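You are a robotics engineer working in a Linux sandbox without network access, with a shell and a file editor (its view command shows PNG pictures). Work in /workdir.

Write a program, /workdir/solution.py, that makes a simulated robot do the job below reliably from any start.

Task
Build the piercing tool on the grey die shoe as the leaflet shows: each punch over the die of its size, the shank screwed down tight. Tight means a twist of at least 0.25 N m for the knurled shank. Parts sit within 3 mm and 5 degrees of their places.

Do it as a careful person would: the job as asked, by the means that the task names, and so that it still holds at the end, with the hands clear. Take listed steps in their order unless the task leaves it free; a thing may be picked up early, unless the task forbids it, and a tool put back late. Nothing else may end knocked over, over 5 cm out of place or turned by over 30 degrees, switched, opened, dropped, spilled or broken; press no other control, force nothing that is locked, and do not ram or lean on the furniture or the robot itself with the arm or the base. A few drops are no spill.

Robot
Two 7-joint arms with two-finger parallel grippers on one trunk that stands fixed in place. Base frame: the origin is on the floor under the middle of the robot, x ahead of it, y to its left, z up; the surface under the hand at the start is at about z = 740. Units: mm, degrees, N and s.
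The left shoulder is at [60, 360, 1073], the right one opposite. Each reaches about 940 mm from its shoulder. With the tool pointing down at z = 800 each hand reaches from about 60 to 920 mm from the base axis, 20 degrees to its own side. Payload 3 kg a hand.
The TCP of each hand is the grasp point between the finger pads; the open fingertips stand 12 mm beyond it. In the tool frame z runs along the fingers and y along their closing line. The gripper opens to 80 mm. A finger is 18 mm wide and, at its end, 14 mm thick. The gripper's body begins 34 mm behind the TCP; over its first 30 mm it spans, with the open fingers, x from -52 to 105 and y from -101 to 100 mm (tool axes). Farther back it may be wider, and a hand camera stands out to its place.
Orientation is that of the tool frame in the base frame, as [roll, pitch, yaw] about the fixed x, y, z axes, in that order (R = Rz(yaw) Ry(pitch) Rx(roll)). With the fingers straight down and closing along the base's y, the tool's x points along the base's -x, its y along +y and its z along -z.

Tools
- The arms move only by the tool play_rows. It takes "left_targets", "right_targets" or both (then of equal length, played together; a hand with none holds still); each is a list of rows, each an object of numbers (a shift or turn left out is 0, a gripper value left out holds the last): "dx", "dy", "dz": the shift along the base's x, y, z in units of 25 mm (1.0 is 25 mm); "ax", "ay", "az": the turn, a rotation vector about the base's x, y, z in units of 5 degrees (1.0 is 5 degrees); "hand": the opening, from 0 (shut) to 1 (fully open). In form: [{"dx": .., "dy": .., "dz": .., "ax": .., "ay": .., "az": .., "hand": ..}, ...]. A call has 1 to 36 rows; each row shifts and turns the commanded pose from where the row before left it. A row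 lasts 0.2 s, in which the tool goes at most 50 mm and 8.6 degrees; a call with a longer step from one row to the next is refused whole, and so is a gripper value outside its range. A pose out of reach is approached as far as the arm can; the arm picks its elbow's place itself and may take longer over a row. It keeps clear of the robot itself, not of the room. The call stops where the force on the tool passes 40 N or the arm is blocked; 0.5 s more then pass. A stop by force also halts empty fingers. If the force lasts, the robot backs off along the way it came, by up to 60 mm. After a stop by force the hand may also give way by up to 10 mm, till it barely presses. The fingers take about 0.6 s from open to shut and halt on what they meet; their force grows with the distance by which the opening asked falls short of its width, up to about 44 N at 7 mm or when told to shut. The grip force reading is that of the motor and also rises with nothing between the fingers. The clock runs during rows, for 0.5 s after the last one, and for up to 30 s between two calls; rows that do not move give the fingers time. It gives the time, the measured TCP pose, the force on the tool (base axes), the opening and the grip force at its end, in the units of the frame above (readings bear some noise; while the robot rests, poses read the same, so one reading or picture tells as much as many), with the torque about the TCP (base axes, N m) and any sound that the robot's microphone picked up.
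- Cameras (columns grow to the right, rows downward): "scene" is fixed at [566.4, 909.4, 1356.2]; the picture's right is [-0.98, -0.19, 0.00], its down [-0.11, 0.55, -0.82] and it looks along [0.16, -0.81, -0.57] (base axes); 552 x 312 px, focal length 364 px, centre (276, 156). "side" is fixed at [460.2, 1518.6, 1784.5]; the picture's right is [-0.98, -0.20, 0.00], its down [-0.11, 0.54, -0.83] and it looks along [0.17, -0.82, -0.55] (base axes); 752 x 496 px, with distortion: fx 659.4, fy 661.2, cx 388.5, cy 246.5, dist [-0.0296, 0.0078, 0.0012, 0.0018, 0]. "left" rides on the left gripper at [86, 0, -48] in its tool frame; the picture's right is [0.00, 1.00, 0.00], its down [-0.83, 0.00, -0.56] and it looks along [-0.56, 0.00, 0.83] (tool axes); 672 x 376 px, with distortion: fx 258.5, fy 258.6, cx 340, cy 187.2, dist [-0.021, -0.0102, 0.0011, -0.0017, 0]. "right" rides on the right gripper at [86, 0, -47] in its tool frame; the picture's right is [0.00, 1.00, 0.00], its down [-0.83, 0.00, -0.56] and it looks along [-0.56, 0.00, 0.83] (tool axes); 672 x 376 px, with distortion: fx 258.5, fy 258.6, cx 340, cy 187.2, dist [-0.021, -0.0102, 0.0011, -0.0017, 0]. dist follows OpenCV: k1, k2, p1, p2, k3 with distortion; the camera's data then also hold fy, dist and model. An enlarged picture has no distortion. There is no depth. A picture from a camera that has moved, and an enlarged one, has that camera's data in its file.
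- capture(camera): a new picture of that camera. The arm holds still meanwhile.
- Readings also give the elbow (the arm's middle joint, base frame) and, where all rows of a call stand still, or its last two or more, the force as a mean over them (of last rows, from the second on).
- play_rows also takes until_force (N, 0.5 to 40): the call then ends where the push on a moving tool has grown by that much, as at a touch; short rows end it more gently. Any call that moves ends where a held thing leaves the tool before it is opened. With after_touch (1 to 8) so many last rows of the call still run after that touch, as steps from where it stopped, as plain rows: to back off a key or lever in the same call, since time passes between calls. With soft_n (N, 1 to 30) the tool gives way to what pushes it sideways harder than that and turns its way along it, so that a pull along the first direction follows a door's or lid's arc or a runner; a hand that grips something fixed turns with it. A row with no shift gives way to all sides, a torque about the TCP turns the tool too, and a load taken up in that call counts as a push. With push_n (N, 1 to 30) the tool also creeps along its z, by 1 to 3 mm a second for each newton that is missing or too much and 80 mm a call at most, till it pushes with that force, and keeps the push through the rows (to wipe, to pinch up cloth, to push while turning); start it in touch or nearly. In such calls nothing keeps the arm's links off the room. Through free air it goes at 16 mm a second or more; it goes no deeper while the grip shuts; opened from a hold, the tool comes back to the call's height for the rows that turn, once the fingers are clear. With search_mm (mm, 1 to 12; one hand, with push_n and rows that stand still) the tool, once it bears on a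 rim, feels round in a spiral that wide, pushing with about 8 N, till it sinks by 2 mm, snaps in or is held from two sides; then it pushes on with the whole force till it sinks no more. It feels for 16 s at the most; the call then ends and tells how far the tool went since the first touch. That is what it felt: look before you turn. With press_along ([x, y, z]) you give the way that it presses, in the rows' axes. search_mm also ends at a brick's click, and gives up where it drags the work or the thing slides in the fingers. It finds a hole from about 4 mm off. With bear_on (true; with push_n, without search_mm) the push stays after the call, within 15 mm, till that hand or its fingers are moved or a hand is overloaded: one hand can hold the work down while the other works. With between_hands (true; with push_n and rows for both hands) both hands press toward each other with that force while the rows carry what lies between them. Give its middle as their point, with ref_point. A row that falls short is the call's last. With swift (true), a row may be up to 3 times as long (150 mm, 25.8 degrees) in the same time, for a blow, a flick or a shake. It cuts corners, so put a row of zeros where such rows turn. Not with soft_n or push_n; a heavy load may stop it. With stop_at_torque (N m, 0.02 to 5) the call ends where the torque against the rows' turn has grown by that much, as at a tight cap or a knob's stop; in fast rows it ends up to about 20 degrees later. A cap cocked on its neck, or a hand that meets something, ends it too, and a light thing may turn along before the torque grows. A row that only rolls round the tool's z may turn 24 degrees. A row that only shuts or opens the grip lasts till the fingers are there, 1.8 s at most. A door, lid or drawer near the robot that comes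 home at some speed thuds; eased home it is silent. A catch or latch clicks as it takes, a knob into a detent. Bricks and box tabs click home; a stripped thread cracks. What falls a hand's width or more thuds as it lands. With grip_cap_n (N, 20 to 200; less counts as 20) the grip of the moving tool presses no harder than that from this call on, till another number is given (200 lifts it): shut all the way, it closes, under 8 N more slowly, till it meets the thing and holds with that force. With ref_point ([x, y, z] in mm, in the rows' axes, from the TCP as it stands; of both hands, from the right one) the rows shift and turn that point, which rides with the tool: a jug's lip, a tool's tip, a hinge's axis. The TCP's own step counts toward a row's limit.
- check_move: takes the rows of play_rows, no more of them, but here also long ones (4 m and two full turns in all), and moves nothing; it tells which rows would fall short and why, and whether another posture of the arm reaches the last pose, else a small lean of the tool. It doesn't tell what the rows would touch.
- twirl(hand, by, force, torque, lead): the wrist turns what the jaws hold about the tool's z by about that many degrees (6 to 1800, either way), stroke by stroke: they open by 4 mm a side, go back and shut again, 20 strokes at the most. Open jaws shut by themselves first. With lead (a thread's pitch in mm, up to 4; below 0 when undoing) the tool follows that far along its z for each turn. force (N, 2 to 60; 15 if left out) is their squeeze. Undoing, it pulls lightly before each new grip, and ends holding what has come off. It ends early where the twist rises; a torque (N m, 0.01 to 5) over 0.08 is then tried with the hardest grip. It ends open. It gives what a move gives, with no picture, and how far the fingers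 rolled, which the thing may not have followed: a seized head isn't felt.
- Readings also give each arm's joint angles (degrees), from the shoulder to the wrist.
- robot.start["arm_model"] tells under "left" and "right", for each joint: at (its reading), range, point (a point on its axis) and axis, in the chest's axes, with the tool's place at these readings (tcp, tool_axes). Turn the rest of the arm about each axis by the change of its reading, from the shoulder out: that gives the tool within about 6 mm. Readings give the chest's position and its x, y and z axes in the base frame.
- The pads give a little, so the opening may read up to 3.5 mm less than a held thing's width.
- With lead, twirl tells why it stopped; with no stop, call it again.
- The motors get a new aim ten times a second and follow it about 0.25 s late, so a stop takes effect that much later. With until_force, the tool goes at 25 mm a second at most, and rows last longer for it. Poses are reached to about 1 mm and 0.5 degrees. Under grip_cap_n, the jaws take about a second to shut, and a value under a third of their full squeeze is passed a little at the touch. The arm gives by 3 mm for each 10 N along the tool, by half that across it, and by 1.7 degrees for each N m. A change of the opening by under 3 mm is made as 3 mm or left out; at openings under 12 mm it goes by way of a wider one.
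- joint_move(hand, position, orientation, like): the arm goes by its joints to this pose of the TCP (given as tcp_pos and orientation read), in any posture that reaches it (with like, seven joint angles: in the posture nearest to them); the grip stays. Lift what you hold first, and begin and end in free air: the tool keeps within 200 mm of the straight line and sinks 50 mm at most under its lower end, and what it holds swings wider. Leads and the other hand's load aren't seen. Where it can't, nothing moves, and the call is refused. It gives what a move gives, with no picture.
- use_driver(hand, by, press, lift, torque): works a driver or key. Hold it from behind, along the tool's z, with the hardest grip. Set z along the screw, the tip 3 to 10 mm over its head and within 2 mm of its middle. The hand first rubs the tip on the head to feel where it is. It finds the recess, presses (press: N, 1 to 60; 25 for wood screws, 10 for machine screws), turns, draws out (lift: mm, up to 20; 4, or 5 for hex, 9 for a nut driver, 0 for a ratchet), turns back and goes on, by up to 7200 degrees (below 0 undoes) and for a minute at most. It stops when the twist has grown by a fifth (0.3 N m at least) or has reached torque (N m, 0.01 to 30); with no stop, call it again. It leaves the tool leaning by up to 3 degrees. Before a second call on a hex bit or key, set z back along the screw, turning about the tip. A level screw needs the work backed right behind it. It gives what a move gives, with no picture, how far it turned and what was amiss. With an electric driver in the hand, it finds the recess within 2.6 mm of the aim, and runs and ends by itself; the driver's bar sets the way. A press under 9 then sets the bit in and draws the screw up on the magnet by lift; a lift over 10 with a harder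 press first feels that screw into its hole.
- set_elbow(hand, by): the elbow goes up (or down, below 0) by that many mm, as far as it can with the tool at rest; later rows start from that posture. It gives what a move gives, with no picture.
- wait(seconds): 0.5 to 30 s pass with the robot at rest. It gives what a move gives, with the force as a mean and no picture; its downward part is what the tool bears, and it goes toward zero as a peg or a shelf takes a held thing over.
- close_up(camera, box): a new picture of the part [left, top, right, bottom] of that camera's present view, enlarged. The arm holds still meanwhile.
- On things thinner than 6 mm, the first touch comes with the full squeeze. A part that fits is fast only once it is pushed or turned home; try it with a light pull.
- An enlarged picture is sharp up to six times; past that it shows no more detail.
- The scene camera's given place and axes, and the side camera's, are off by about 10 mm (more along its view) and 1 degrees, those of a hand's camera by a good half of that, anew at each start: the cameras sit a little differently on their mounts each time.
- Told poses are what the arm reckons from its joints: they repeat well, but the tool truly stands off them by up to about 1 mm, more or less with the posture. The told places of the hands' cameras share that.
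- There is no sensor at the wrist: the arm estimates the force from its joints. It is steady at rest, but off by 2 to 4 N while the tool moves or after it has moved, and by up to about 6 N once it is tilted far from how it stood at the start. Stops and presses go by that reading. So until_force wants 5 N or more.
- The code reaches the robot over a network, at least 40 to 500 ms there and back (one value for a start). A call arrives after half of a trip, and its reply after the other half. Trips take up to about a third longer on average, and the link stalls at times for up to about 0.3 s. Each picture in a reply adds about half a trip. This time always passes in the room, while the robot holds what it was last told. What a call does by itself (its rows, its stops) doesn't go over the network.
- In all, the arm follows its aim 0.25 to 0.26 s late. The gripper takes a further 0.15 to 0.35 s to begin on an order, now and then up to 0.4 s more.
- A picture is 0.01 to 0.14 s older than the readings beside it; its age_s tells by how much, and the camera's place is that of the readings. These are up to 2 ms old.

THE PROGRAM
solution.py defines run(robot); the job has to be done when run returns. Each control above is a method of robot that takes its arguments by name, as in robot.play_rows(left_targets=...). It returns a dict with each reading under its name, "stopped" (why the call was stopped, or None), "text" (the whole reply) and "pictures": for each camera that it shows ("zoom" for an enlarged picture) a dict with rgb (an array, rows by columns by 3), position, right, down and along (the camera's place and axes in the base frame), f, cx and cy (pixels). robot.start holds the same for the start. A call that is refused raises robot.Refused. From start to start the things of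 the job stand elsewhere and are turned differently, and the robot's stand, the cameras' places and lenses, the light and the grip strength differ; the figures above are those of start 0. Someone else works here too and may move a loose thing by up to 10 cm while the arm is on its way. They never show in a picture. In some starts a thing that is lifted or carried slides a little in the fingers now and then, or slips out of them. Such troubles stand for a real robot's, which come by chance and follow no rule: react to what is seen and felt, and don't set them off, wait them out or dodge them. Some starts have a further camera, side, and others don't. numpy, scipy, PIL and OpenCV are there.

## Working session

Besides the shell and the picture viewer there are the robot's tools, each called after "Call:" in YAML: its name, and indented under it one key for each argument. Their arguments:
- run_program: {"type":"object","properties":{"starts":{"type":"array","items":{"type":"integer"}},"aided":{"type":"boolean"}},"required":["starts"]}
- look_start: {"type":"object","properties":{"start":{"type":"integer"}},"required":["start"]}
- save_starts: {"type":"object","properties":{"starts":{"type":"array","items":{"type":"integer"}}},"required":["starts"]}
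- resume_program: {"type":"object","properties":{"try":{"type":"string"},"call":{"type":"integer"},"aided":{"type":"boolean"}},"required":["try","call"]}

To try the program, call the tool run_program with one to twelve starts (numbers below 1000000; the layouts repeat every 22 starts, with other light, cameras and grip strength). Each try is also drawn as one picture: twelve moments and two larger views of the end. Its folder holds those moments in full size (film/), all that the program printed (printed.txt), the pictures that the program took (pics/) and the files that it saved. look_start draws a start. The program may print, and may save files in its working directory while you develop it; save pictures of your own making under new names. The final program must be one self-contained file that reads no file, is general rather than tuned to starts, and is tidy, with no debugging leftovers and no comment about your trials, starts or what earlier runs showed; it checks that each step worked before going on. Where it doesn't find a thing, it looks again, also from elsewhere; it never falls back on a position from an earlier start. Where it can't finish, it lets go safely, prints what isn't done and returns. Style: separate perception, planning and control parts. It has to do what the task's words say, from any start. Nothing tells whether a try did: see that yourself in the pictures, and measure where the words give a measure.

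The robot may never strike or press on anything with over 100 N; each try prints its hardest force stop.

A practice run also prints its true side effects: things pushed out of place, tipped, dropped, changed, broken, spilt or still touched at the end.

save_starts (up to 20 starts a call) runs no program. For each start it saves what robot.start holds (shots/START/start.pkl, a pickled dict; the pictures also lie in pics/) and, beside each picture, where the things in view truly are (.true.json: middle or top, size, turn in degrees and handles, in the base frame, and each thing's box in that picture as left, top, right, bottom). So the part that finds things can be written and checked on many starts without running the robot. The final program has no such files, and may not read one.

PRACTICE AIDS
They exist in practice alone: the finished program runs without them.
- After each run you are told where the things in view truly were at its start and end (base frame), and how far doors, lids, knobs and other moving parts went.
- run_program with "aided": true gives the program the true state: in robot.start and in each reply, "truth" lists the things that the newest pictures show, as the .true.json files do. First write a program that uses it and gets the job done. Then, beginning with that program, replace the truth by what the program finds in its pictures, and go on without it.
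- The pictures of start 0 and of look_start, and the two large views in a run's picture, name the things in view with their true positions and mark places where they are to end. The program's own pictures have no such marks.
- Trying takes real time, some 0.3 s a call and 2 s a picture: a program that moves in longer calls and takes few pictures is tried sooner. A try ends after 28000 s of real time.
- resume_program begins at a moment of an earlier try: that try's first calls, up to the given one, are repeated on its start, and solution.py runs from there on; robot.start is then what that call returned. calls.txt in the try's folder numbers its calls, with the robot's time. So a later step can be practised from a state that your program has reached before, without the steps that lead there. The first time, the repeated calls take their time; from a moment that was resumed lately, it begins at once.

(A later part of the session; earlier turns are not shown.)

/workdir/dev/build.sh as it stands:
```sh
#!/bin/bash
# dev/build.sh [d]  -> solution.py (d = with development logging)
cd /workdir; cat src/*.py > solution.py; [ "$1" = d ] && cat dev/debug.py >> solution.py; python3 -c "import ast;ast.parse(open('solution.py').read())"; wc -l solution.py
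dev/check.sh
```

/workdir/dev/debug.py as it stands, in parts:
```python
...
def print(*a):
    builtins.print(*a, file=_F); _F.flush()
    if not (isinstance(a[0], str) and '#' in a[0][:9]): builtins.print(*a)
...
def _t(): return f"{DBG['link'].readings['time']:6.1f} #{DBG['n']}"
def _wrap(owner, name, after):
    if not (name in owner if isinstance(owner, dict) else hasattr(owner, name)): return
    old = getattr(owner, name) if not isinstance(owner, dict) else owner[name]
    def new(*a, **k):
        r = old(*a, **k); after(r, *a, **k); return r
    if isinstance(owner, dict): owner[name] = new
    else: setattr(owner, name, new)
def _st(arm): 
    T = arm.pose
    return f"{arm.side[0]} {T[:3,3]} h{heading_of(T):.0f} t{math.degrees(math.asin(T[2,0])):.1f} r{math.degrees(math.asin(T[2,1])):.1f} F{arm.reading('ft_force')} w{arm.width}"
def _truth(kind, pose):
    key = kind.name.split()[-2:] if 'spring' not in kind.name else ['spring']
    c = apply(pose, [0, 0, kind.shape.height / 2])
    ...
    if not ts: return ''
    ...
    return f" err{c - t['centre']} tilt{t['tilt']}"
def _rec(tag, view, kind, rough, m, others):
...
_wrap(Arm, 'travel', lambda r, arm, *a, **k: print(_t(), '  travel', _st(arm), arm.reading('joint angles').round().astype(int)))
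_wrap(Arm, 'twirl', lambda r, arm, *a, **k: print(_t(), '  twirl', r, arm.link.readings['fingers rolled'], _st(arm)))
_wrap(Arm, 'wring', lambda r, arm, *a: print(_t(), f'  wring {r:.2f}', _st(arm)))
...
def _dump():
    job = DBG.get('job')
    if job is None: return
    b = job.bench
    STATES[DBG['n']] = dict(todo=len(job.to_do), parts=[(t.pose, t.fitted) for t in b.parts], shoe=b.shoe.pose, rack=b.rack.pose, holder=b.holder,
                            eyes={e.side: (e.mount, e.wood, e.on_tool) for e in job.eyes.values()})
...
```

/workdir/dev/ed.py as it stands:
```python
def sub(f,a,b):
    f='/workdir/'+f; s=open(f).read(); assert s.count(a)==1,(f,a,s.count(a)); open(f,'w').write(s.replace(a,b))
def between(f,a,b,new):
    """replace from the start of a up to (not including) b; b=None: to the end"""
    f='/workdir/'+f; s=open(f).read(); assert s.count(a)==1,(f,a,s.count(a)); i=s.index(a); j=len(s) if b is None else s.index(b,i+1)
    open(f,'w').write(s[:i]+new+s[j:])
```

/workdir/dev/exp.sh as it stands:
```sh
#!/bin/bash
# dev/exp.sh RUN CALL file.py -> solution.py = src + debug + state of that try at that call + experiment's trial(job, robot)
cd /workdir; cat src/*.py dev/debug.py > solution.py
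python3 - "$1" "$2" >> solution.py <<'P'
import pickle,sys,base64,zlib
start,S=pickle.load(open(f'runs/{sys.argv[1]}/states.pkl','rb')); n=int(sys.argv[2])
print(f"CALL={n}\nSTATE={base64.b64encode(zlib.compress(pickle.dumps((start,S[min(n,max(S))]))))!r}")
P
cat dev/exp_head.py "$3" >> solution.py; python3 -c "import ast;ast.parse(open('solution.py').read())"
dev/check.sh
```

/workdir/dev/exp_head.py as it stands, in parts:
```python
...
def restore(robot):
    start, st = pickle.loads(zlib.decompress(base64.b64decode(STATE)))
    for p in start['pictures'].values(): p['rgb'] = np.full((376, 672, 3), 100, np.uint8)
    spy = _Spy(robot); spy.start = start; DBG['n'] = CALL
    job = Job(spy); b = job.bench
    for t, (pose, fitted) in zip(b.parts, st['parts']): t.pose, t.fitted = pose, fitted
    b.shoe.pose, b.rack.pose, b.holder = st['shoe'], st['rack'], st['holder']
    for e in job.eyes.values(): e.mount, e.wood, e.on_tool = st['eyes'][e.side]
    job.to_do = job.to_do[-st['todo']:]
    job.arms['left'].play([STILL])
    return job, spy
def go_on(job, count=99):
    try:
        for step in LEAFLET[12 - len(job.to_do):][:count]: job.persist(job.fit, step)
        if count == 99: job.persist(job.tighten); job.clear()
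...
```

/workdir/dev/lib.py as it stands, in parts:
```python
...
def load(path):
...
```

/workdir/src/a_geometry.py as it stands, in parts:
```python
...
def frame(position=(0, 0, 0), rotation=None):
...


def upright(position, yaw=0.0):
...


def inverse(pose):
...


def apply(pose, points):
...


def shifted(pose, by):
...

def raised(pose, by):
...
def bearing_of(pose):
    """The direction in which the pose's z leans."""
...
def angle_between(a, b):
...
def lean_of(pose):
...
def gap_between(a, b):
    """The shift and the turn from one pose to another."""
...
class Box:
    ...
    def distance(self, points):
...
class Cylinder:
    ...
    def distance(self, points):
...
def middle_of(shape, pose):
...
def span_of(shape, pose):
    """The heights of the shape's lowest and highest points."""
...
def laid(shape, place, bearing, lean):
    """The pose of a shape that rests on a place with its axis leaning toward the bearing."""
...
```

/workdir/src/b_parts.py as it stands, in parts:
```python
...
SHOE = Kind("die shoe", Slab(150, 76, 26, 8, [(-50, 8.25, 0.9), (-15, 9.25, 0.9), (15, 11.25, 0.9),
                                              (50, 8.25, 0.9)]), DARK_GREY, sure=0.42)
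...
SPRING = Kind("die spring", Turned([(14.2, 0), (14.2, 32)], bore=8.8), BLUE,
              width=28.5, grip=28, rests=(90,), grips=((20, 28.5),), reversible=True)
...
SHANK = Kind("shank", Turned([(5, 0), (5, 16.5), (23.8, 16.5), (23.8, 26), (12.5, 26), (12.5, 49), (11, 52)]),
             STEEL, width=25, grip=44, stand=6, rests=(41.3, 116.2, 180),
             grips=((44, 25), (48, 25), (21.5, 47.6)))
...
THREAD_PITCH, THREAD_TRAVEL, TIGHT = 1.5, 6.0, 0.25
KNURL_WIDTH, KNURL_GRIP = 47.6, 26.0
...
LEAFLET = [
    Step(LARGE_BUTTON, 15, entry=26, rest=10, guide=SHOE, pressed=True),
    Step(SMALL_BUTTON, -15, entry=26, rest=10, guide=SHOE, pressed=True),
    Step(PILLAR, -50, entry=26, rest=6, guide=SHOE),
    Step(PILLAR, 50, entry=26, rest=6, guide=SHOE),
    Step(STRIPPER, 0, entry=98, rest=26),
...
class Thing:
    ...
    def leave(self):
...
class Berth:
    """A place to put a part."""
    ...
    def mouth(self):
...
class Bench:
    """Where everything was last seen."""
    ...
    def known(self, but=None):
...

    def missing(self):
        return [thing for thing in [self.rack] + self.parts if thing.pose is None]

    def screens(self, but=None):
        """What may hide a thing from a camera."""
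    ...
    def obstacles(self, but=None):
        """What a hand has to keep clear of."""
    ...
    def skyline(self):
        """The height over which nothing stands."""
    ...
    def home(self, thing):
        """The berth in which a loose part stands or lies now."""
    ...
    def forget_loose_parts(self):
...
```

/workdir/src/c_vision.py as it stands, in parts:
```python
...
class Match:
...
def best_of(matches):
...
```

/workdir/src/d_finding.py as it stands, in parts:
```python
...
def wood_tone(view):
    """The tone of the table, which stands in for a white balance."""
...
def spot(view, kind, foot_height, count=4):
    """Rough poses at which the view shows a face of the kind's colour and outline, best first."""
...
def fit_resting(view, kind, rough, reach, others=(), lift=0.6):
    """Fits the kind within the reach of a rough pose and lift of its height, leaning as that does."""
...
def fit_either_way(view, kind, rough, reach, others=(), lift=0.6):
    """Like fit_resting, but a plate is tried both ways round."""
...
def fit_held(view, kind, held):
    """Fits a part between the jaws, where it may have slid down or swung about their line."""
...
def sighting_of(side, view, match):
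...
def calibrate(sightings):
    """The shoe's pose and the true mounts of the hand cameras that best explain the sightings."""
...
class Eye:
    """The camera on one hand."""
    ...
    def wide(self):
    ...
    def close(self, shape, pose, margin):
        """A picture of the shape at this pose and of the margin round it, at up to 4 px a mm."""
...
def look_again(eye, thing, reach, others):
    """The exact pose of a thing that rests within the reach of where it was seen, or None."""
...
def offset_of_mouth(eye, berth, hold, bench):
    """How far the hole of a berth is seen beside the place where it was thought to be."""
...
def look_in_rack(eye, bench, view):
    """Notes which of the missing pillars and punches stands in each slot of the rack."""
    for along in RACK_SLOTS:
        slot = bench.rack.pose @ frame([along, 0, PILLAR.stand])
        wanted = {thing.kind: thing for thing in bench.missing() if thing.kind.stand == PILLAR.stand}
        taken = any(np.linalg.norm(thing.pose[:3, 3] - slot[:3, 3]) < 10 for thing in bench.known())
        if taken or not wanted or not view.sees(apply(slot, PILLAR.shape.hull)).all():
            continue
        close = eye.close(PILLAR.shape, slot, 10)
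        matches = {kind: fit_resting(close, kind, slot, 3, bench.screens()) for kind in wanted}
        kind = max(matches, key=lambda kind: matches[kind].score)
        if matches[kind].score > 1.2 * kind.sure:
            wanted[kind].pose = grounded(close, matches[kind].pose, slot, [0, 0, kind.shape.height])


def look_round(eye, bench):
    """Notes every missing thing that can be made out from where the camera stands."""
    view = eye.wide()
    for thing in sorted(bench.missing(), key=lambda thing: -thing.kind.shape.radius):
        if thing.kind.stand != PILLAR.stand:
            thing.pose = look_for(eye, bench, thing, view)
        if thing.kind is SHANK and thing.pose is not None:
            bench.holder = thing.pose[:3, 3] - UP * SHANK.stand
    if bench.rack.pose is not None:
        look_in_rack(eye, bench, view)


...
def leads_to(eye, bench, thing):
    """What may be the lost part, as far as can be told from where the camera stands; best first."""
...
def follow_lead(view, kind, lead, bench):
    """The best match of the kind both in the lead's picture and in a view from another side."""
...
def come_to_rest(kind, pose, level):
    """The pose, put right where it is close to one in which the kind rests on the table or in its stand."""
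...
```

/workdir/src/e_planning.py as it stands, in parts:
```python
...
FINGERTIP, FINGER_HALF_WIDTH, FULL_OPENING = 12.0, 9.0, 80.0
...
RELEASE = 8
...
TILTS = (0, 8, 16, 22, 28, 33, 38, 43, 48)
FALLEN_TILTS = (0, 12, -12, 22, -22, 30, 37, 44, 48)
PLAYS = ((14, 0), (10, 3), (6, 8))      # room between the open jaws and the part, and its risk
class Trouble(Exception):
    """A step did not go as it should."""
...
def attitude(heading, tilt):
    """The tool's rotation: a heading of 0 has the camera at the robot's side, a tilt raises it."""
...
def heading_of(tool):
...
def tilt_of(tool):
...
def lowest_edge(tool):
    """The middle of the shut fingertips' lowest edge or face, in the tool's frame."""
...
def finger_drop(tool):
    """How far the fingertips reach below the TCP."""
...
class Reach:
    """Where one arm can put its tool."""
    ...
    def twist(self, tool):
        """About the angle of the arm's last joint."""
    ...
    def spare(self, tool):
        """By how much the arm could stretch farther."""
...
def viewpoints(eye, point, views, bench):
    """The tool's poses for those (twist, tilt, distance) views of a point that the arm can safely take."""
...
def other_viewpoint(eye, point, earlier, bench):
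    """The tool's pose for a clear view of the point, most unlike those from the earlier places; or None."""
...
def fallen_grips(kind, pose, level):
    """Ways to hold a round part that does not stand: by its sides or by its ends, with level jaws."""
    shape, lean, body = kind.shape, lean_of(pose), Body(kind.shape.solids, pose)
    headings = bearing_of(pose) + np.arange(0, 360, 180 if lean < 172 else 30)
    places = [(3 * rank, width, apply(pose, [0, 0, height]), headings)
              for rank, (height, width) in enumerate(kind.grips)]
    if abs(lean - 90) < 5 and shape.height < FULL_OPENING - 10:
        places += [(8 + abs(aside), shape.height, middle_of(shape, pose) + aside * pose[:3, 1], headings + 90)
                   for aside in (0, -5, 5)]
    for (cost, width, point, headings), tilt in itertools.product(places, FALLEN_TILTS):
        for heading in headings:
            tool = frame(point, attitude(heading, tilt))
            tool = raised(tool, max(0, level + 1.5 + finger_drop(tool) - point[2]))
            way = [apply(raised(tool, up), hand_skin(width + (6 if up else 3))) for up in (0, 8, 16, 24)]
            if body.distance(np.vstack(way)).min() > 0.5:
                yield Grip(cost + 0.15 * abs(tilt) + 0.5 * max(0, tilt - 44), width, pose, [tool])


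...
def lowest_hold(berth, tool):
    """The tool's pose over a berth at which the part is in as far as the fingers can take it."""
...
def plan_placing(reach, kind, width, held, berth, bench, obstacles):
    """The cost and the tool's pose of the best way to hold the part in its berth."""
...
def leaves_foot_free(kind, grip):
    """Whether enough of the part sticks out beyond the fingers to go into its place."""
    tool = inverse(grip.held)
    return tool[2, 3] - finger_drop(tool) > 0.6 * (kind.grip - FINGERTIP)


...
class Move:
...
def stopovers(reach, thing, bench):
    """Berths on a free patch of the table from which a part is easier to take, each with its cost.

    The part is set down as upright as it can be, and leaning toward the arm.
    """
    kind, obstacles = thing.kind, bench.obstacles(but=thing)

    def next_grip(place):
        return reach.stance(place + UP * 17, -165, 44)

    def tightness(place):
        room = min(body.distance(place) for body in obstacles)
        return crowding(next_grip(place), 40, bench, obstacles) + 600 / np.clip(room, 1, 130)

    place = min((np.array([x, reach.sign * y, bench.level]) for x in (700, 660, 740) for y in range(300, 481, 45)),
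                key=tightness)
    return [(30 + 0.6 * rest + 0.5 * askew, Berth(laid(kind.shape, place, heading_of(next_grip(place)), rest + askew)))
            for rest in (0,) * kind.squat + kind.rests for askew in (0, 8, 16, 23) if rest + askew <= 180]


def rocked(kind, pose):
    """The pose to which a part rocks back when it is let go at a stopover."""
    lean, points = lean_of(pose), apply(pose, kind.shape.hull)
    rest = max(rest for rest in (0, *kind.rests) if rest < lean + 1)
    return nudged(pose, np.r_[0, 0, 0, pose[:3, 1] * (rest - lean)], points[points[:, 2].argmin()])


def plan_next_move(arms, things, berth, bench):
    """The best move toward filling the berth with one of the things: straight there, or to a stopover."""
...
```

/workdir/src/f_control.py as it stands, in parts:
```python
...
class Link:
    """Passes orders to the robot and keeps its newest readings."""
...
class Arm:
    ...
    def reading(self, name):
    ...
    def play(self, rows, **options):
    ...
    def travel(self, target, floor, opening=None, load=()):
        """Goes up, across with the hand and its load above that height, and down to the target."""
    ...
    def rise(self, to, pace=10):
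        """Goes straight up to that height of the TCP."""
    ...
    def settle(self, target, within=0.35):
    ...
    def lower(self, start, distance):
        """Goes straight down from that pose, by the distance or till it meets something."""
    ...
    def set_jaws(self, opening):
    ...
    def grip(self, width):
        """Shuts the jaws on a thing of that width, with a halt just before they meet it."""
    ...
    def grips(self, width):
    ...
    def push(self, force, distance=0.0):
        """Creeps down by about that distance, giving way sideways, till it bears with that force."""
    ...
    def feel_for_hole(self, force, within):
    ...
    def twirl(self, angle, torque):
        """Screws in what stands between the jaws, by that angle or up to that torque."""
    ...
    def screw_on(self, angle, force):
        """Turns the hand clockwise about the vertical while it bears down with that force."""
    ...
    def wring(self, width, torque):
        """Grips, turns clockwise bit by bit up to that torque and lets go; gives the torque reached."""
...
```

```bash
cd /workdir && sed -i 's/> 0.6 \* (kind.grip - FINGERTIP)/> 0.55 * (kind.grip - FINGERTIP)/' src/e_planning.py && cat > src/g_task.py <<'E'
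# ----------------------------------------------------------------------------------------------
# The job
# ----------------------------------------------------------------------------------------------

ATTEMPTS, MOST_MOVES = 8, 6
LOOKOUTS = [("left", (640, 280, 1020)), ("right", (640, -150, 1020)), ("left", (700, 100, 1000)),
            ("right", (660, -330, 1000)), ("left", (660, 470, 1000))]
PARKING = (680, 520, 1000)
FAR_VIEWS = [(40, 0, 210), (-60, 0, 210), (-170, 0, 210), (0, 0, 330), (-150, 25, 230), (-185, 40, 220)]
NEAR_VIEWS = [(-180, 35, 130), (-150, 42, 130), (-180, 0, 110), (0, 0, 110)]


@dataclass
class Hold:
    """A part in a hand."""
    arm: Arm
    thing: Thing
    width: float
    pose: np.ndarray    # in the tool's frame
    home: Berth

    @property
    def kind(self):
        return self.thing.kind

    @property
    def firm(self):
        return self.arm.grips(self.width)

    def over(self, berth):
        """The height of the part over its place in the berth."""
        return (self.arm.pose @ self.pose)[2, 3] - berth.pose[2, 3]


class Job:
    def __init__(self, robot):
        link = Link(robot)
        self.arms = {side: Arm(link, side) for side in ("left", "right")}
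        self.eyes = {arm: Eye(robot, arm) for arm in self.arms.values()}
        self.bench = Bench()
        self.sightings = []
        self.to_do = ["find the things", *(f"fit the {step.kind.name}" for step in LEAFLET), "tighten the shank"]

    def build(self):
        self.persist(self.survey)
        for step in LEAFLET:
            self.persist(self.fit, step)
        self.persist(self.tighten)

    def persist(self, action, *arguments):
        for attempt in range(1, ATTEMPTS + 1):
            try:
                action(*arguments)
                self.to_do.pop(0)
                return
            except Trouble as trouble:
                if attempt == ATTEMPTS:
                    raise
                print(f"Trying again to {self.to_do[0]}: {trouble}.")

    # Getting about

    def go(self, arm, target, opening=None, load=()):
        """Takes a hand over all things to the target, once the other hand is out of the way."""
        for other in self.arms.values():
            if other is not arm:
                self.park(other)
        arm.travel(target, self.bench.skyline() + 22, opening, load)

    def park(self, arm):
        place = np.multiply(PARKING, [1, arm.reach.sign, 1])
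        if np.linalg.norm(arm.pose[:3, 3] - place) > 20:
            arm.travel(arm.reach.stance(place, 0, 0), self.bench.skyline() + 60)

    def look_out(self, side, position):
        """Takes a camera to a lookout and gives its eye."""
        eye = self.eyes[self.arms[side]]
        self.go(eye.arm, frame(position, attitude(0, 0)), FULL_OPENING)
        eye.wood = wood_tone(eye.wide())
        return eye

    def look_across(self, eye, shape, pose, earlier, margin):
        """A close picture of the shape at this pose, from a side other than that of the earlier ones."""
        tool = other_viewpoint(eye, middle_of(shape, pose), [view.eye for view in earlier], self.bench)
        if tool is not None:
            self.go(eye.arm, tool, FULL_OPENING)
        return eye.close(shape, pose, margin)

    # Finding things

    def survey(self):
        """Finds the shoe, learns the cameras' mounts from it and finds the parts."""
        self.find_shoe()
        for views in (FAR_VIEWS, NEAR_VIEWS):
            for eye in self.eyes.values():
                self.sight_shoe(eye, views)
            self.bench.forget_loose_parts()
            self.search()

    def find_shoe(self):
        for side, position in LOOKOUTS:
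            eye = self.look_out(side, position)
            if any(self.note_shoe(eye, rough) for rough in spot(eye.wide(), SHOE, TABLE_HEIGHT)):
                return
        raise Trouble("the die shoe is nowhere to be seen")

    def note_shoe(self, eye, rough):
        """Takes a picture of the shoe and lets it improve the shoe's pose and the cameras' mounts."""
        first = all(sighting.side != eye.side for sighting in self.sightings)
        view = eye.close(SHOE.shape, rough, 30 if first else 14)
        others = self.bench.screens(but=self.bench.shoe)
        match = fit_either_way(view, SHOE, rough, 24 if first else 10, others, lift=6)
        if match.score < SHOE.sure:
            return False
        self.sightings.append(sighting_of(eye.side, view, match))
        self.bench.shoe.pose, mounts = calibrate(self.sightings)
        for each in self.eyes.values():
            each.mount = mounts[each.side]
        return True

    def sight_shoe(self, eye, views):
        shoe = self.bench.shoe
        for view in views:
            for tool in viewpoints(eye, apply(shoe.pose, [0, 0, SHOE.shape.height]), [view], self.bench):
                self.go(eye.arm, tool, FULL_OPENING)
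                self.note_shoe(eye, shoe.pose)

    def search(self):
        """Looks from one place after another till every thing has been seen."""
        for side, position in LOOKOUTS:
            if self.bench.unseen():
                look_round(self.look_out(side, position), self.bench)

    def recover(self, thing):
        """Looks for a part that has been moved or has fallen, first where it went missing."""
        kind, (x, y, _) = thing.kind, thing.trace
        nearby = ("left" if y > 0 else "right", (np.clip(x - 110, 580, 700), y, 1000))
        best = Match(None, 1.2 * kind.sure)
        for side, position in [nearby] + sorted(LOOKOUTS, key=lambda lookout: abs(lookout[1][1] - y)):
            eye = self.look_out(side, position)
            for lead in leads_to(eye, self.bench, thing)[:3]:
                if lead.score > best.score:
                    view = self.look_across(eye, kind.shape, lead.matches[0].pose, [lead.view], 30)
                    best = best_of([best, follow_lead(view, kind, lead, self.bench)])
            if best.pose is not None:
                thing.pose = come_to_rest(kind, best.pose, self.bench.level)
                return

    def at_hand(self, kind):
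        """The loose parts of this kind."""
        things = [thing for thing in self.bench.parts if thing.kind is kind and not thing.fitted]
        if any(thing in self.bench.unseen() for thing in things):
            self.search()
        for thing in things:
            if thing.pose is None and thing.former is not None:
                self.recover(thing)
        things = [thing for thing in things if thing.pose is not None]
        if not things:
            raise Trouble(f"the {kind.name} is nowhere to be seen")
        return things

    # Fitting a part

    def fit(self, step):
        berth = self.bench.berth(step)
        hold = self.deliver(step.kind, berth)
        hold.thing.pose = berth.pose
        if not self.seats(hold.arm, hold.thing, berth):
            hold.thing.leave()
            raise Trouble(f"the {step.kind.name} does not sit in its place")
        hold.thing.fitted = True

    def deliver(self, kind, berth):
        """Fetches a part of this kind and lets go of it in the berth; a fallen one is righted first."""
        for _ in range(MOST_MOVES):
            move = plan_next_move(self.arms.values(), self.at_hand(kind), berth, self.bench)
            hold = self.take(move)
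            self.carry(hold, move.berth)
            if move.berth is berth:
                return hold
            hold.thing.pose = rocked(kind, move.berth.pose)
            hold.arm.rise(hold.arm.height + 40)
        raise Trouble(f"the {kind.name} cannot be righted")

    def take(self, move):
        arm, thing, kind = move.arm, move.thing, move.thing.kind
        eye, others = self.eyes[arm], self.bench.screens(but=thing)
        thing.pose = move.grip.pose
        above = span_of(kind.shape, thing.pose)[1] + finger_drop(move.tool) + 10 - move.tool[2, 3]
        self.go(arm, raised(move.tool, above), move.opening)
        pose = look_again(eye, thing, 6, others)
        if pose is None:
            thing.leave()
            raise Trouble(f"the {kind.name} is not where it was")
        tool = pose @ inverse(thing.pose) @ move.tool
        thing.pose = pose
        try:
            arm.settle(raised(tool, above), within=0.6)
            arm.move(tool, pace=5, until_force=14)
            arm.settle(tool, within=0.5)
            arm.grip(move.grip.width)
            if not arm.grips(move.grip.width):
                raise Trouble(f"the jaws did not close on the {kind.name}")
        except Trouble:
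            thing.leave()
            arm.set_jaws(move.opening)
            arm.rise(tool[2, 3] + above)
            raise
        seen = look_again(eye, thing, 2, others)
        held = inverse(arm.pose) @ pose if seen is None else inverse(eye.tool) @ seen
        hold = Hold(arm, thing, move.grip.width, held, self.bench.home(thing))
        thing.leave()
        return hold

    def carry(self, hold, berth):
        """Lifts the part and puts it in the berth, or else back where it came from."""
        try:
            hold.arm.rise(hold.arm.height + 26, pace=7)
            self.place(hold, berth)
        except Trouble:
            if hold.firm:
                self.put_back(hold)
            hold.thing.trace = hold.arm.pose[:3, 3]
            raise

    def put_back(self, hold):
        try:
            self.place(hold, hold.home)
            hold.thing.pose = hold.home.pose
        except Trouble:
            if hold.firm:
                hold.arm.lower(hold.arm.pose, hold.arm.height - self.bench.level)
                hold.arm.set_jaws(hold.width + RELEASE)
        hold.arm.rise(hold.arm.height + 40)

    def place(self, hold, berth):
        for attempts_left in (2, 1, 0):
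            try:
                self.bring(hold, berth)
                self.insert(hold, berth)
                return
            except Trouble as trouble:
                if not attempts_left or not hold.firm:
                    raise
                print(f"Aiming again: {trouble}.")
                hold.arm.rise(hold.arm.height + berth.depth + 9 - hold.over(berth), pace=7)

    def bring(self, hold, berth):
        """Carries the part to just over its berth."""
        arm, kind = hold.arm, hold.kind
        for _ in range(3):
            _, planned = plan_placing(arm.reach, kind, hold.width, hold.pose, berth, self.bench, self.bench.obstacles())
            if planned is None:
                raise Trouble(f"the {kind.name} cannot be brought to its place as it is held")
            self.go(arm, raised(planned, berth.depth + 12), load=[apply(hold.pose, kind.shape.hull)])
            goal = planned @ hold.pose
            self.check_hold(hold)
            tool = goal @ inverse(hold.pose)
            if max(gap_between(tool, planned)) < 5:
                break
        if berth.guide is not None:
            tool = shifted(tool, offset_of_mouth(self.eyes[arm], berth, hold, self.bench))
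        arm.settle(raised(tool, berth.depth + 2.5))

    def check_hold(self, hold):
        """Checks that the part is still in the hand, and notes how it sits there now."""
        if not hold.firm:
            raise Trouble(f"the {hold.kind.name} slipped out of the fingers")
        view = self.eyes[hold.arm].close(hold.kind.shape, hold.arm.pose @ hold.pose, 14)
        match = fit_held(view, hold.kind, hold.pose)
        if match.score > hold.kind.sure:
            hold.pose = inverse(view.tool) @ match.pose

    def insert(self, hold, berth):
        """Takes the part in as far as the fingers can, and lets go."""
        arm, kind = hold.arm, hold.kind
        seated = raised(arm.pose, -hold.over(berth))
        lowest = lowest_hold(berth, seated)[2, 3] - seated[2, 3]
        on_rim = berth.depth - 1.2 if berth.depth > 5 else berth.depth + 2
        force = light = max(6.0, arm.reading("ft_force")[2] + 5)
        arm.push(light)
        if berth.depth and hold.over(berth) > on_rim:
            arm.feel_for_hole(light + 2, 3)
        if berth.depth and hold.over(berth) > on_rim:
            raise Trouble(f"the {kind.name} does not find its way in")
        while berth.depth and hold.over(berth) > lowest + 1.2 and force < kind.force + light:
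            before = hold.over(berth)
            if before > lowest + 12:
                straight = frame(berth.mouth, seated[:3, :3]) @ frame(-apply(inverse(arm.pose), berth.mouth))
                arm.lower(straight, before - lowest - 3)
            arm.push(force)
            force += 6 * (before - hold.over(berth) < 3)
        if berth.screw:
            arm.screw_on(berth.screw, light)
        arm.push(1)
        arm.set_jaws(hold.width + RELEASE)

    def seats(self, arm, thing, berth):
        """Presses the part home where it needs that, and tells whether it is seen to sit in its berth."""
        stance = arm.pose
        if berth.pressed and not any(self.press(arm, stance, thing) < 1.5 for _ in range(4)):
            return False
        if self.sits(arm, thing, berth):
            return True
        if thing.kind is SPRING or berth.pressed or berth.screw:
            return False
        return self.press(arm, stance, thing) < 1.5 and self.sits(arm, thing, berth)

    def press(self, arm, stance, thing):
        """Presses the part to its pose with the shut fingertips; tells how far it stands too high."""
        tilt = tilt_of(stance)
        tool = frame(apply(thing.pose, [0, 0, thing.kind.shape.height]),
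                     attitude(heading_of(stance), tilt * (abs(tilt) > 5)))
        tool = tool @ frame(-lowest_edge(tool))
        arm.rise(max(tool[2, 3] + 24, arm.height + 10))
        if gap_between(arm.pose, tool)[1] > 15:
            self.go(arm, raised(tool, 30))
        arm.move(raised(tool, 22), opening=0)
        arm.settle(raised(tool, 17), within=0.6)
        for force in range(10, int(thing.kind.force) + 1, 10):
            arm.push(force, arm.height - tool[2, 3])
            if arm.height < tool[2, 3] + 0.6:
                break
        if arm.height > tool[2, 3] + 4:
            arm.feel_for_hole(10, 3)
            arm.push(thing.kind.force)
        proud = arm.height - tool[2, 3]
        arm.push(1)
        return proud

    def sits(self, arm, thing, berth):
        """Rises and looks whether the part sits at its pose, if need be from other sides too."""
        kind, eye, views = thing.kind, self.eyes[arm], []
        arm.rise(max(span_of(kind.shape, thing.pose)[1] + 50, berth.mouth[2] + 30), pace=15)
        arm.set_jaws(min(FULL_OPENING, kind.width + 36))
        while len(views) < 3:
            views.append(self.look_across(eye, kind.shape, thing.pose, views, 10) if views
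                         else eye.close(kind.shape, thing.pose, 10))
            match = fit_resting(views[-1], kind, thing.pose, 3, self.bench.screens(but=thing))
            shift, spin = gap_between(match.pose, thing.pose)
            if match.score > kind.sure and shift < 3 and (spin < 4 or kind.shape.round):
                return True
        return False

    # Tightening the shank

    def tighten(self):
        """Runs the shank down by its spigot, feels that it is down and wrings it by its knurl."""
        shank = next(thing for thing in self.bench.parts if thing.kind is SHANK)
        seat = Berth(raised(self.bench.berth(LEAFLET[-1]).pose, -THREAD_TRAVEL))
        point = apply(shank.pose, [0, 0, SHANK.grip])
        arm = max(self.arms.values(), key=lambda arm: arm.reach.spare(arm.reach.stance(point, 0, 0)))
        self.reach_round(arm, shank, arm.reach.stance(point, -45, 0), SHANK.width)
        arm.twirl(max(shank.pose[2, 3] - seat.pose[2, 3], 0.8) / THREAD_PITCH * 360, 0.2)
        shank.pose = seat.pose
        proud = self.press(arm, frame(point, attitude(heading_of(arm.pose), 0)), shank)
        shank.pose = raised(seat.pose, np.clip(proud, 0, THREAD_TRAVEL))
        if proud > 2.8:
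            raise Trouble(f"the shank stands {proud:.1f} mm too high")
        tools = [seat.pose @ frame([0, 0, KNURL_GRIP], attitude(heading, 0)) for heading in (14, 194)]
        self.reach_round(arm, shank, min(tools, key=arm.reach.strain), KNURL_WIDTH)
        torque = arm.wring(KNURL_WIDTH, 0.42)
        if torque < TIGHT + 0.1:
            raise Trouble(f"the shank took only {torque:.2f} N m")
        shank.pose = seat.pose
        if not self.sits(arm, shank, seat):
            raise Trouble("the shank is not seen screwed down")
        print(f"The shank is tightened with {torque:.2f} N m.")

    def reach_round(self, arm, shank, tool, width):
        """Puts the open jaws round the shank where it is that wide."""
        above = span_of(SHANK.shape, shank.pose)[1] + FINGERTIP + 10 - tool[2, 3]
        self.go(arm, raised(tool, above), width + 14)
        pose = look_again(self.eyes[arm], shank, 3, self.bench.screens(but=shank))
        if pose is None:
            raise Trouble("the shank is not seen in its hole")
        tool = shifted(tool, (pose - shank.pose)[:3, 3])
        arm.settle(raised(tool, above))
        arm.move(tool, pace=5, until_force=14)
        arm.settle(tool)

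    def clear(self):
        for arm in self.arms.values():
            try:
                self.park(arm)
            except Trouble as trouble:
                print(f"The {arm.side} hand is not parked: {trouble}.")


def run(robot):
    job = Job(robot)
    try:
        job.build()
    except Trouble as trouble:
        print(f"Stopped: {trouble}. Not done: {', '.join(job.to_do)}.")
    else:
        print("The piercing tool is built and its shank is tight.")
    job.clear()
E
python3 - <<'P'
exec(open('/workdir/dev/ed.py').read())
B='src/b_parts.py'; D='src/d_finding.py'
sub(B,'''    def missing(self):
        return [thing for thing in [self.rack] + self.parts if thing.pose is None]''','''    def unseen(self):
        return [thing for thing in [self.rack] + self.parts if thing.pose is None and thing.former is None]''')
s=open('/workdir/'+D).read().replace("bench.missing()","bench.unseen()").replace("which of the missing pillars","which of the pillars").replace("Notes every missing thing that can be made out","Notes every thing not yet seen that can be made out"); open('/workdir/'+D,'w').write(s)
G='dev/debug.py'
s=open('/workdir/'+G).read()
import re
s=re.sub(r"_wrap\(globals\(\), 'plan_grasp'.*\n", '''_wrap(globals(), 'plan_next_move', lambda g, arms, things, berth, bench: print(_t(), f"PLAN {g.thing.kind.name} {g.arm.side} cost {g.cost:.0f} twist {g.arm.reach.twist(g.tool):.0f} tilt {tilt_of(g.tool):.0f} at {g.tool[:3,3]} w{g.grip.width} lean {lean_of(g.thing.pose):.0f}", '' if g.berth is berth else f"STOPOVER {g.berth.pose[:3,3]} lean {lean_of(g.berth.pose):.0f}"))
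def _m(kind, m): return f"{m.score:.2f} {middle_of(kind.shape, m.pose)} b{bearing_of(m.pose):.0f} l{lean_of(m.pose):.0f}"
_wrap(globals(), 'lead_in', lambda r, view, kind, *a: print(_t(), '  lead', [_m(kind, m) for m in r.matches[:2]]))
_wrap(globals(), 'follow_lead', lambda r, view, kind, lead, *a: (print(_t(), f'  follow apart {angle_between(view.eye - r.pose[:3,3], lead.view.eye - r.pose[:3,3]):.0f}', _m(kind, r)), _rec('follow', view, kind, lead.matches[0].pose, r, [])))
_wrap(Job, 'recover', lambda r, job, thing: print(_t(), 'RECOVER', thing.kind.name, None if thing.pose is None else _m(thing.kind, Match(thing.pose, 0)) + _truth(thing.kind, thing.pose)))
''', s)
s=s.replace("print(_t(), '  twirl', r, arm.link","print(_t(), '  twirl', a, arm.link.readings['stopped'], arm.link")
s=s.replace("parts=[(t.pose, t.fitted) for t in b.parts]","v=2, parts=[(t.pose, t.fitted) for t in b.parts], lost=[(t.former, t.trace) for t in b.parts]")
open('/workdir/'+G,'w').write(s)
H='dev/exp_head.py'
sub(H,"    for e in job.eyes.values(): e.mount","""    if b.holder is not None and b.holder.ndim == 2: b.holder = b.holder[:3, 3] - UP * SHANK.stand
    for t, (former, trace) in zip(b.parts, st.get('lost', [])): t.former, t.trace = former, trace
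    for e in job.eyes.values(): e.mount""")
sub(H,"    job.arms['left'].play([STILL])\n","""    job.arms['left'].play([STILL])
    for t, former in zip(b.parts, FORMER):
        if t.pose is None and t.former is None:
            arm = min(job.arms.values(), key=lambda a: a.width); t.former, t.trace = former, arm.pose[:3, 3]
""")
sub(H,"start, st = pickle.loads","start, st, FORMER = pickle.loads")
sub('dev/exp.sh',"pickle.dumps((start,S[min(n,max(S))]))","pickle.dumps((start,S[min(n,max(S))],[next((S[k]['parts'][i][0] for k in sorted(S,reverse=True) if k<=n and S[k]['parts'][i][0] is not None),None) for i in range(11)]))")
P
dev/build.sh d; python3 -m pyflakes solution.py 2>&1 | head; cat dev/t7.py; grep -n "left the tool" runs/029_start1[4-9]/log.txt runs/025_start9/log.txt runs/024_start*/log.txt | grep '!' | cut -c1-60; ls runs/024_start1
```

```text
1970 solution.py
imports ok
python3.13: No module named pyflakes
exec(open('/workdir/dev/lib.py').read())
import time,types
K={'stripper plate':STRIPPER,'top plate':TOP_PLATE,'small die button':SMALL_BUTTON,'large die button':LARGE_BUTTON,'blue die spring':SPRING,'knurled shank':SHANK,'guide pillar':PILLAR,'small punch':SMALL_PUNCH,'large punch':LARGE_PUNCH}
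def bench_of(n):
    T={}
    for f in glob.glob(f'shots/{n}/pics/*.true.json'):
        for t in json.load(open(f))['things']: T[(t['name'],tuple(t['centre']))]=t
    b=Bench(); dy=-100*(n==12); b.shoe.pose=upright([790,130+dy,740],-90); b.rack.pose=upright([820,-135+dy,740],-90); b.holder=upright([700,-180+dy,746])
    for t in T.values():
        if t['name'] in K: next(p for p in b.missing() if p.kind is K[t['name']]).pose=upright([*t['centre'][:2],t['foot_top_z'][0]],t['yaw'])
    return b
if __name__=='__main__':
  for n in map(int,sys.argv[1:]):
    s=pickle.load(open(f'shots/{n}/start.pkl','rb')); b=bench_of(n); arms=[types.SimpleNamespace(side=k,reach=Reach(s,k)) for k in('left','right')]
    out=[]; t0=time.time()
    for step in LEAFLET:
        try:
            g=plan_grasp(arms,[t for t in b.known() if t.kind is step.kind and not t.fitted],b.berth(step),b)
            c,T=plan_placing(g.arm.reach,step.kind,inverse(g.tool)@g.thing.pose,b.berth(step),b,b.obstacles(but=g.thing)); R=g.arm.reach
            out.append(f"{g.arm.side[0]}{g.cost:.0f} t{math.degrees(math.asin(g.tool[2,0])):.0f} {R.twist(g.tool):.0f}>{R.twist(T):.0f} o{g.opening-step.kind.width:.0f}"+('' if step.kind.shape.round else f" a{(inverse(g.thing.pose)@g.tool)[0,3]:.0f}"))
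            th=g.thing
        except Trouble as e: out.append('FAIL '+step.kind.name); th=next(t for t in b.parts if t.kind is step.kind and not t.fitted)
        th.pose=b.berth(step).pose; th.fitted=True
    print(n,' | '.join(out),f'{time.time()-t0:.1f}s')
runs/029_start14/log.txt:138: 182.5 #96   ! ['stopped in row
runs/029_start15/log.txt:193: 274.3 #163   ! ['stopped in ro
runs/029_start16/log.txt:235: 378.6 #239   ! ['stopped in ro
runs/029_start17/log.txt:239: 465.3 #226   ! ['heard: thud',
runs/029_start17/log.txt:284: 557.7 #276   ! ['heard: thud',
runs/029_start19/log.txt:232: 414.2 #221   ! ['heard: thud',
runs/025_start9/log.txt:345: 721.2 #356   ! ['stopped in row
runs/024_start1/log.txt:274: 526.1 #292   ! ['stopped in row
runs/024_start2/log.txt:326: 645.3 #367   ! ['stopped in row
calls.txt
film
film.png
log.pkl
log.txt
pics
printed.txt
solution.py
```

```bash
cd /workdir && cat > dev/t7.py <<'E'
exec(open('/workdir/dev/lib.py').read())
import time,types
K={'stripper plate':STRIPPER,'top plate':TOP_PLATE,'small die button':SMALL_BUTTON,'large die button':LARGE_BUTTON,'blue die spring':SPRING,'knurled shank':SHANK,'guide pillar':PILLAR,'small punch':SMALL_PUNCH,'large punch':LARGE_PUNCH}
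def bench_of(n):
    T={}
    for f in glob.glob(f'shots/{n}/pics/*.true.json'):
        for t in json.load(open(f))['things']: T[(t['name'],tuple(t['centre']))]=t
    b=Bench(); dy=-100*(n==12); b.shoe.pose=upright([790,130+dy,740],-90); b.rack.pose=upright([820,-135+dy,740],-90); b.holder=np.array([700,-180+dy,740.])
    for t in T.values():
        if t['name'] in K: next(p for p in b.unseen() if p.kind is K[t['name']]).pose=upright([*t['centre'][:2],t['foot_top_z'][0]],t['yaw'])
    return b
def arms_of(n):
    s=pickle.load(open(f'shots/{n}/start.pkl','rb')); return [types.SimpleNamespace(side=k,reach=Reach(s,k)) for k in('left','right')]
def tell(g,b):
    c,T=plan_placing(g.arm.reach,g.thing.kind,g.grip.width,g.grip.held,g.berth,b,b.obstacles(but=g.thing)); R=g.arm.reach
    return f"{g.arm.side[0]}{g.cost:.0f} t{tilt_of(g.tool):.0f}>{tilt_of(T):.0f} {R.twist(g.tool):.0f}>{R.twist(T):.0f} w{g.grip.width:.0f}+{g.opening-g.grip.width:.0f}"
if __name__=='__main__':
  for n in map(int,sys.argv[1:]):
    b=bench_of(n); arms=arms_of(n); out=[]; t0=time.time()
    for step in LEAFLET:
        berth=b.berth(step)
        g=plan_next_move(arms,[t for t in b.known() if t.kind is step.kind and not t.fitted],berth,b)
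        out.append(tell(g,b).split(' w')[0]+' STOP'*(g.berth is not berth)); g.thing.pose=berth.pose; g.thing.fitted=True
    print(n,' | '.join(out),f'{time.time()-t0:.1f}s')
E
cat > dev/t9.py <<'E'
import sys; args=sys.argv[1:]; __name__='x'
exec(open('/workdir/dev/t7.py').read())
rng=np.random.default_rng(int(args[0])); N=int(args[1])
for i in map(int,args[2:]):
  fails=0
  for trial in range(N):
    n=int(rng.integers(20)); b=bench_of(n); arms=arms_of(n)
    if any(t.pose is None for t in b.parts): continue
    for t,step in zip(b.parts[:i],LEAFLET): t.pose=b.berth(step).pose; t.fitted=True
    th=b.parts[i]; kind=th.kind; home=th.pose[:3,3].copy(); berth=b.berth(LEAFLET[i])
    while True:
        place=np.r_[home[:2]+rng.normal(0,45,2),740]; pose=laid(kind.shape,place,rng.uniform(0,360),rng.choice(kind.rests))
        if place[0]>560 and place[0]<905 and min(o.distance(apply(pose,np.vstack([kind.shape.hull*[1,1,f] for f in(.25,.5,.75,1)]))).min() for o in b.obstacles(but=th))>0: break
    th.pose=pose; out=[f'{kind.name} {place[:2].round()} b{bearing_of(pose):.0f} l{lean_of(pose):.0f}:']; t0=time.time()
    for _ in range(6):
        try: g=plan_next_move(arms,[th],berth,b)
        except Trouble: out.append('FAIL'); fails+=1; break
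        th.pose=g.grip.pose; out.append(tell(g,b))
        if g.berth is berth: break
        out.append(f'[{g.berth.pose[0,3]:.0f},{g.berth.pose[1,3]:.0f} l{lean_of(g.berth.pose):.0f}]'); th.pose=rocked(kind,g.berth.pose)
    else: out.append('LOOP')
    if trial<4 or out[-1] in('FAIL','LOOP'): print(*out,f'{time.time()-t0:.0f}s')
  print('==',kind.name,fails,'of',N)
E
python3 dev/t7.py 0 12 6; (python3 dev/t9.py 1 14 0 1 2 5 > /tmp/a.txt &  python3 dev/t9.py 2 14 8 9 10 > /tmp/b.txt; wait); cat /tmp/a.txt /tmp/b.txt
```

```text
0 l9 t0>0 0>-1 | l9 t0>0 0>-4 | l26 t28>28 -180>-176 | r21 t22>22 -180>-179 | l16 t0>0 -76>-74 | l9 t0>0 40>1 | l22 t0>0 0>4 | l7 t0>0 -81>-73 | r32 t28>28 -180>-177 | r38 t38>38 -180>-185 | l25 t16>16 -180>-113 1.3s
12 l18 t8>8 -170>-175 | l18 t8>8 -170>-177 | r24 t22>22 -180>-179 | r10 t8>8 -170>-175 | l30 t0>0 -72>-67 | l29 t16>16 -160>-183 | l36 t38>38 -180>-179 | l19 t0>0 -65>-67 | r27 t16>16 -180>-183 | r31 t16>16 -180>-191 | r47 t33>33 -180>-192 1.0s
6 r49 t43>43 -170>-177 | l9 t0>0 0>-4 | l26 t28>28 -180>-176 | r21 t22>22 -180>-179 | l16 t0>0 -75>-74 | l11 t0>0 0>1 | l18 t0>0 10>4 | l7 t0>0 -86>-73 | r32 t28>28 -180>-177 | r38 t38>38 -180>-185 | l25 t16>16 -180>-113 1.9s
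large die button [774.   7.] b-18 l90: r118 t-12>1 -44>-75 w16+14 [747,-438 l90] r87 t48>-19 -165>-165 w22+14 [743,-436 l23] r38 t38>38 -180>-177 w22+14 3s
large die button [ 680. -106.] b-62 l90: l98 t0>0 -25>15 w22+14 [748,347 l90] l87 t48>-19 -165>-165 w22+14 [743,346 l23] l9 t0>-0 0>-1 w22+14 4s
large die button [601.  35.] b-89 l90: r98 t0>0 -55>15 w22+14 [708,-392 l90] r87 t48>-19 -165>-165 w22+14 [703,-391 l23] r38 t38>38 -180>-177 w22+14 6s
large die button [626.  25.] b-76 l90: l98 t0>0 -46>15 w22+14 [707,483 l90] l87 t48>-19 -165>-165 w22+14 [703,481 l23] l9 t0>-0 -20>-1 w22+14 4s
== large die button 0 of 14
small die button [684.  96.] b-52 l90: l98 t0>0 -29>15 w18+14 [707,483 l90] l87 t48>-19 -165>-165 w18+14 [703,481 l23] l9 t0>-0 0>-4 w18+14 4s
small die button [766. -43.] b-128 l90: l111 t-22>-4 -8>-75 w16+14 [667,484 l90] l87 t48>-19 -165>-165 w18+14 [663,481 l23] l9 t0>-0 0>-4 w18+14 4s
small die button [563. -14.] b77 l90: r98 t0>0 -43>15 w18+14 [708,-392 l90] r87 t48>-19 -165>-165 w18+14 [703,-391 l23] r58 t43>43 -180>-175 w18+14 7s
small die button [624.  39.] b-13 l90: l87 t48>-19 -163>-165 w18+14 [663,481 l23] l9 t0>-0 0>-4 w18+14 2s
== small die button 0 of 14Traceback (most recent call last):
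  File "/workdir/dev/t9.py", line 16, in <module>
    try: g=plan_next_move(arms,[th],berth,b)
           ~~~~~~~~~~~~~~^^^^^^^^^^^^^^^^^^^
  File "<string>", line 1346, in plan_next_move
  File "<string>", line 1328, in stopovers
TypeError: can't multiply sequence by non-int of type 'numpy.bool'
Traceback (most recent call last):
  File "/workdir/dev/t9.py", line 16, in <module>
    try: g=plan_next_move(arms,[th],berth,b)
           ~~~~~~~~~~~~~~^^^^^^^^^^^^^^^^^^^
  File "<string>", line 1346, in plan_next_move
  File "<string>", line 1328, in stopovers
TypeError: can't multiply sequence by non-int of type 'numpy.bool'
```

```bash
cd /workdir && python3 - <<'P'
exec(open('/workdir/dev/ed.py').read())
E='src/e_planning.py'
sub(E,"FALLEN_TILTS = (0, 12, -12, 22, -22, 30, 37, 44, 48)","FALLEN_TILTS = (0, 12, -12, 20, -20, 28, 35, 40, 44)")
sub(E,"cost + 0.15 * abs(tilt) + 0.5 * max(0, tilt - 44)","cost + 0.15 * abs(tilt)")
between(E,"    return [(30 + 0.6 * rest","def rocked(",'''    leans = [(0, askew) for askew in (0, 10, 20, 30) if kind.squat]
    leans += [(rest, askew) for rest in kind.rests for askew in (0, 10, 20) if rest < 180]
    return [(30 + 0.6 * rest + 0.4 * askew, Berth(laid(kind.shape, place, heading_of(next_grip(place)), rest + askew)))
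            for rest, askew in leans]


''')
P
(python3 dev/t9.py 1 14 1 2 5 > /tmp/a.txt &  python3 dev/t9.py 2 14 8 9 10 > /tmp/b.txt; wait); cat /tmp/a.txt /tmp/b.txt
```

```text
small die button [736. 101.] b10 l90: l99 t0>0 31>15 w18+14 [707,483 l90] l81 t44>-16 -165>-165 w18+14 [704,482 l30] l9 t0>-0 0>-4 w18+14 3s
small die button [748. -19.] b119 l90: l98 t0>0 -33>15 w18+14 [748,347 l90] l81 t44>-16 -165>-165 w18+14 [744,346 l30] l9 t0>-0 0>-4 w18+14 4s
small die button [688. 112.] b48 l90: r83 t44>-16 -191>-165 w18+14 [744,-436 l30] r58 t43>43 -180>-175 w18+14 2s
small die button [682.  29.] b94 l90: l98 t-20>40 -58>15 w18+14 [664,482 l30] l9 t0>-0 0>-4 w18+14 2s
== small die button 0 of 14
guide pillar [ 776. -110.] b101 l90: r181 t28>28 -80>-164 w16+6 [704,-404 l90] r29 t40>-50 -164>-4 w16+14 3s
guide pillar [746. -49.] b174 l90: l24 t40>-50 -155>4 w16+14 1s
guide pillar [808. -12.] b38 l90: r131 t28>8 -193>16 w16+14 [701,-403 l110] r29 t40>-50 -164>-4 w16+14 2s
guide pillar [899. -65.] b26 l90: FAIL 1s
guide pillar [ 769. -109.] b77 l90: FAIL 2s
guide pillar [ 893. -113.] b140 l90: FAIL 0s
guide pillar [850.  29.] b-87 l90: FAIL 1s
guide pillar [745. -23.] b103 l90: l98 t0>0 -50>16 w16+14 [782,499 l90] l98 t0>0 16>16 w16+14 [782,499 l90] l98 t0>0 16>16 w16+14 [782,499 l90] l98 t0>0 16>16 w16+14 [782,499 l90] l98 t0>0 16>16 w16+14 [782,499 l90] l98 t0>0 16>16 w16+14 [782,499 l90] LOOP 7s
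guide pillar [ 788. -111.] b94 l90: FAIL 1s
== guide pillar 5 of 14
die spring [881. 346.] b-138 l90: l87 t44>-16 -137>-165 w28+14 [667,484 l30] l9 t0>-0 0>1 w28+14 1s
die spring [882. 343.] b-77 l90: l112 t-12>1 14>-75 w32+14 [674,487 l90] l79 t44>-16 -165>-165 w28+14 [667,484 l30] l9 t0>-0 0>1 w28+14 2s
die spring [876. 264.] b59 l90: l117 t-12>-0 -25>-75 w32+14 [674,487 l90] l79 t44>-16 -165>-165 w28+14 [667,484 l30] l9 t0>-0 0>1 w28+14 2s
die spring [851. 318.] b-13 l90: l80 t44>-16 -190>-165 w28+14 [667,484 l30] l9 t0>-0 0>1 w28+14 1s
== die spring 0 of 14
large punch [ 901. -159.] b68 l88: FAIL 1s
large punch [ 742. -278.] b73 l88: r98 t0>-0 -64>-164 w17+14 [731,-400 l88] r30 t40>-48 -164>-17 w17+14 1s
large punch [ 869. -177.] b-128 l88: FAIL 1s
large punch [ 769. -229.] b-39 l88: FAIL 2s
large punch [ 861. -181.] b75 l88: FAIL 1s
large punch [ 773. -166.] b-119 l88: FAIL 1s
== large punch 5 of 14
small punch [ 731. -120.] b19 l88: r97 t0>-0 1>-164 w13+14 [691,-400 l88] r37 t40>-48 -164>-15 w13+14 2s
small punch [ 759. -187.] b-42 l88: r100 t0>0 -124>15 w8+14 [771,-400 l88] r37 t40>-48 -164>-15 w13+14 1s
small punch [ 879. -296.] b-162 l88: r103 t-12>-12 -13>15 w8+14 [730,-494 l88] r39 t40>-48 -164>-21 w13+14 1s
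small punch [ 750. -130.] b-20 l88: r113 t0>-0 37>-164 w13+6 [730,-494 l88] r37 t40>-48 -164>-15 w13+14 2s
small punch [ 889. -127.] b97 l88: FAIL 1s
== small punch 1 of 14
shank [ 635. -160.] b78 l116: l124 t-20>35 -61>15 w25+6 [721,490 l61] l14 t40>-1 -165>37 w25+14 1s
shank [ 654. -202.] b-59 l116: FAIL 1s
shank [ 769. -143.] b-38 l41: r37 t0>-41 54>-36 w25+14 0s
shank [ 639. -146.] b124 l41: l18 t-20>21 -15>-113 w25+14 1s
shank [ 766. -162.] b47 l116: FAIL 0s
== shank 2 of 14
```

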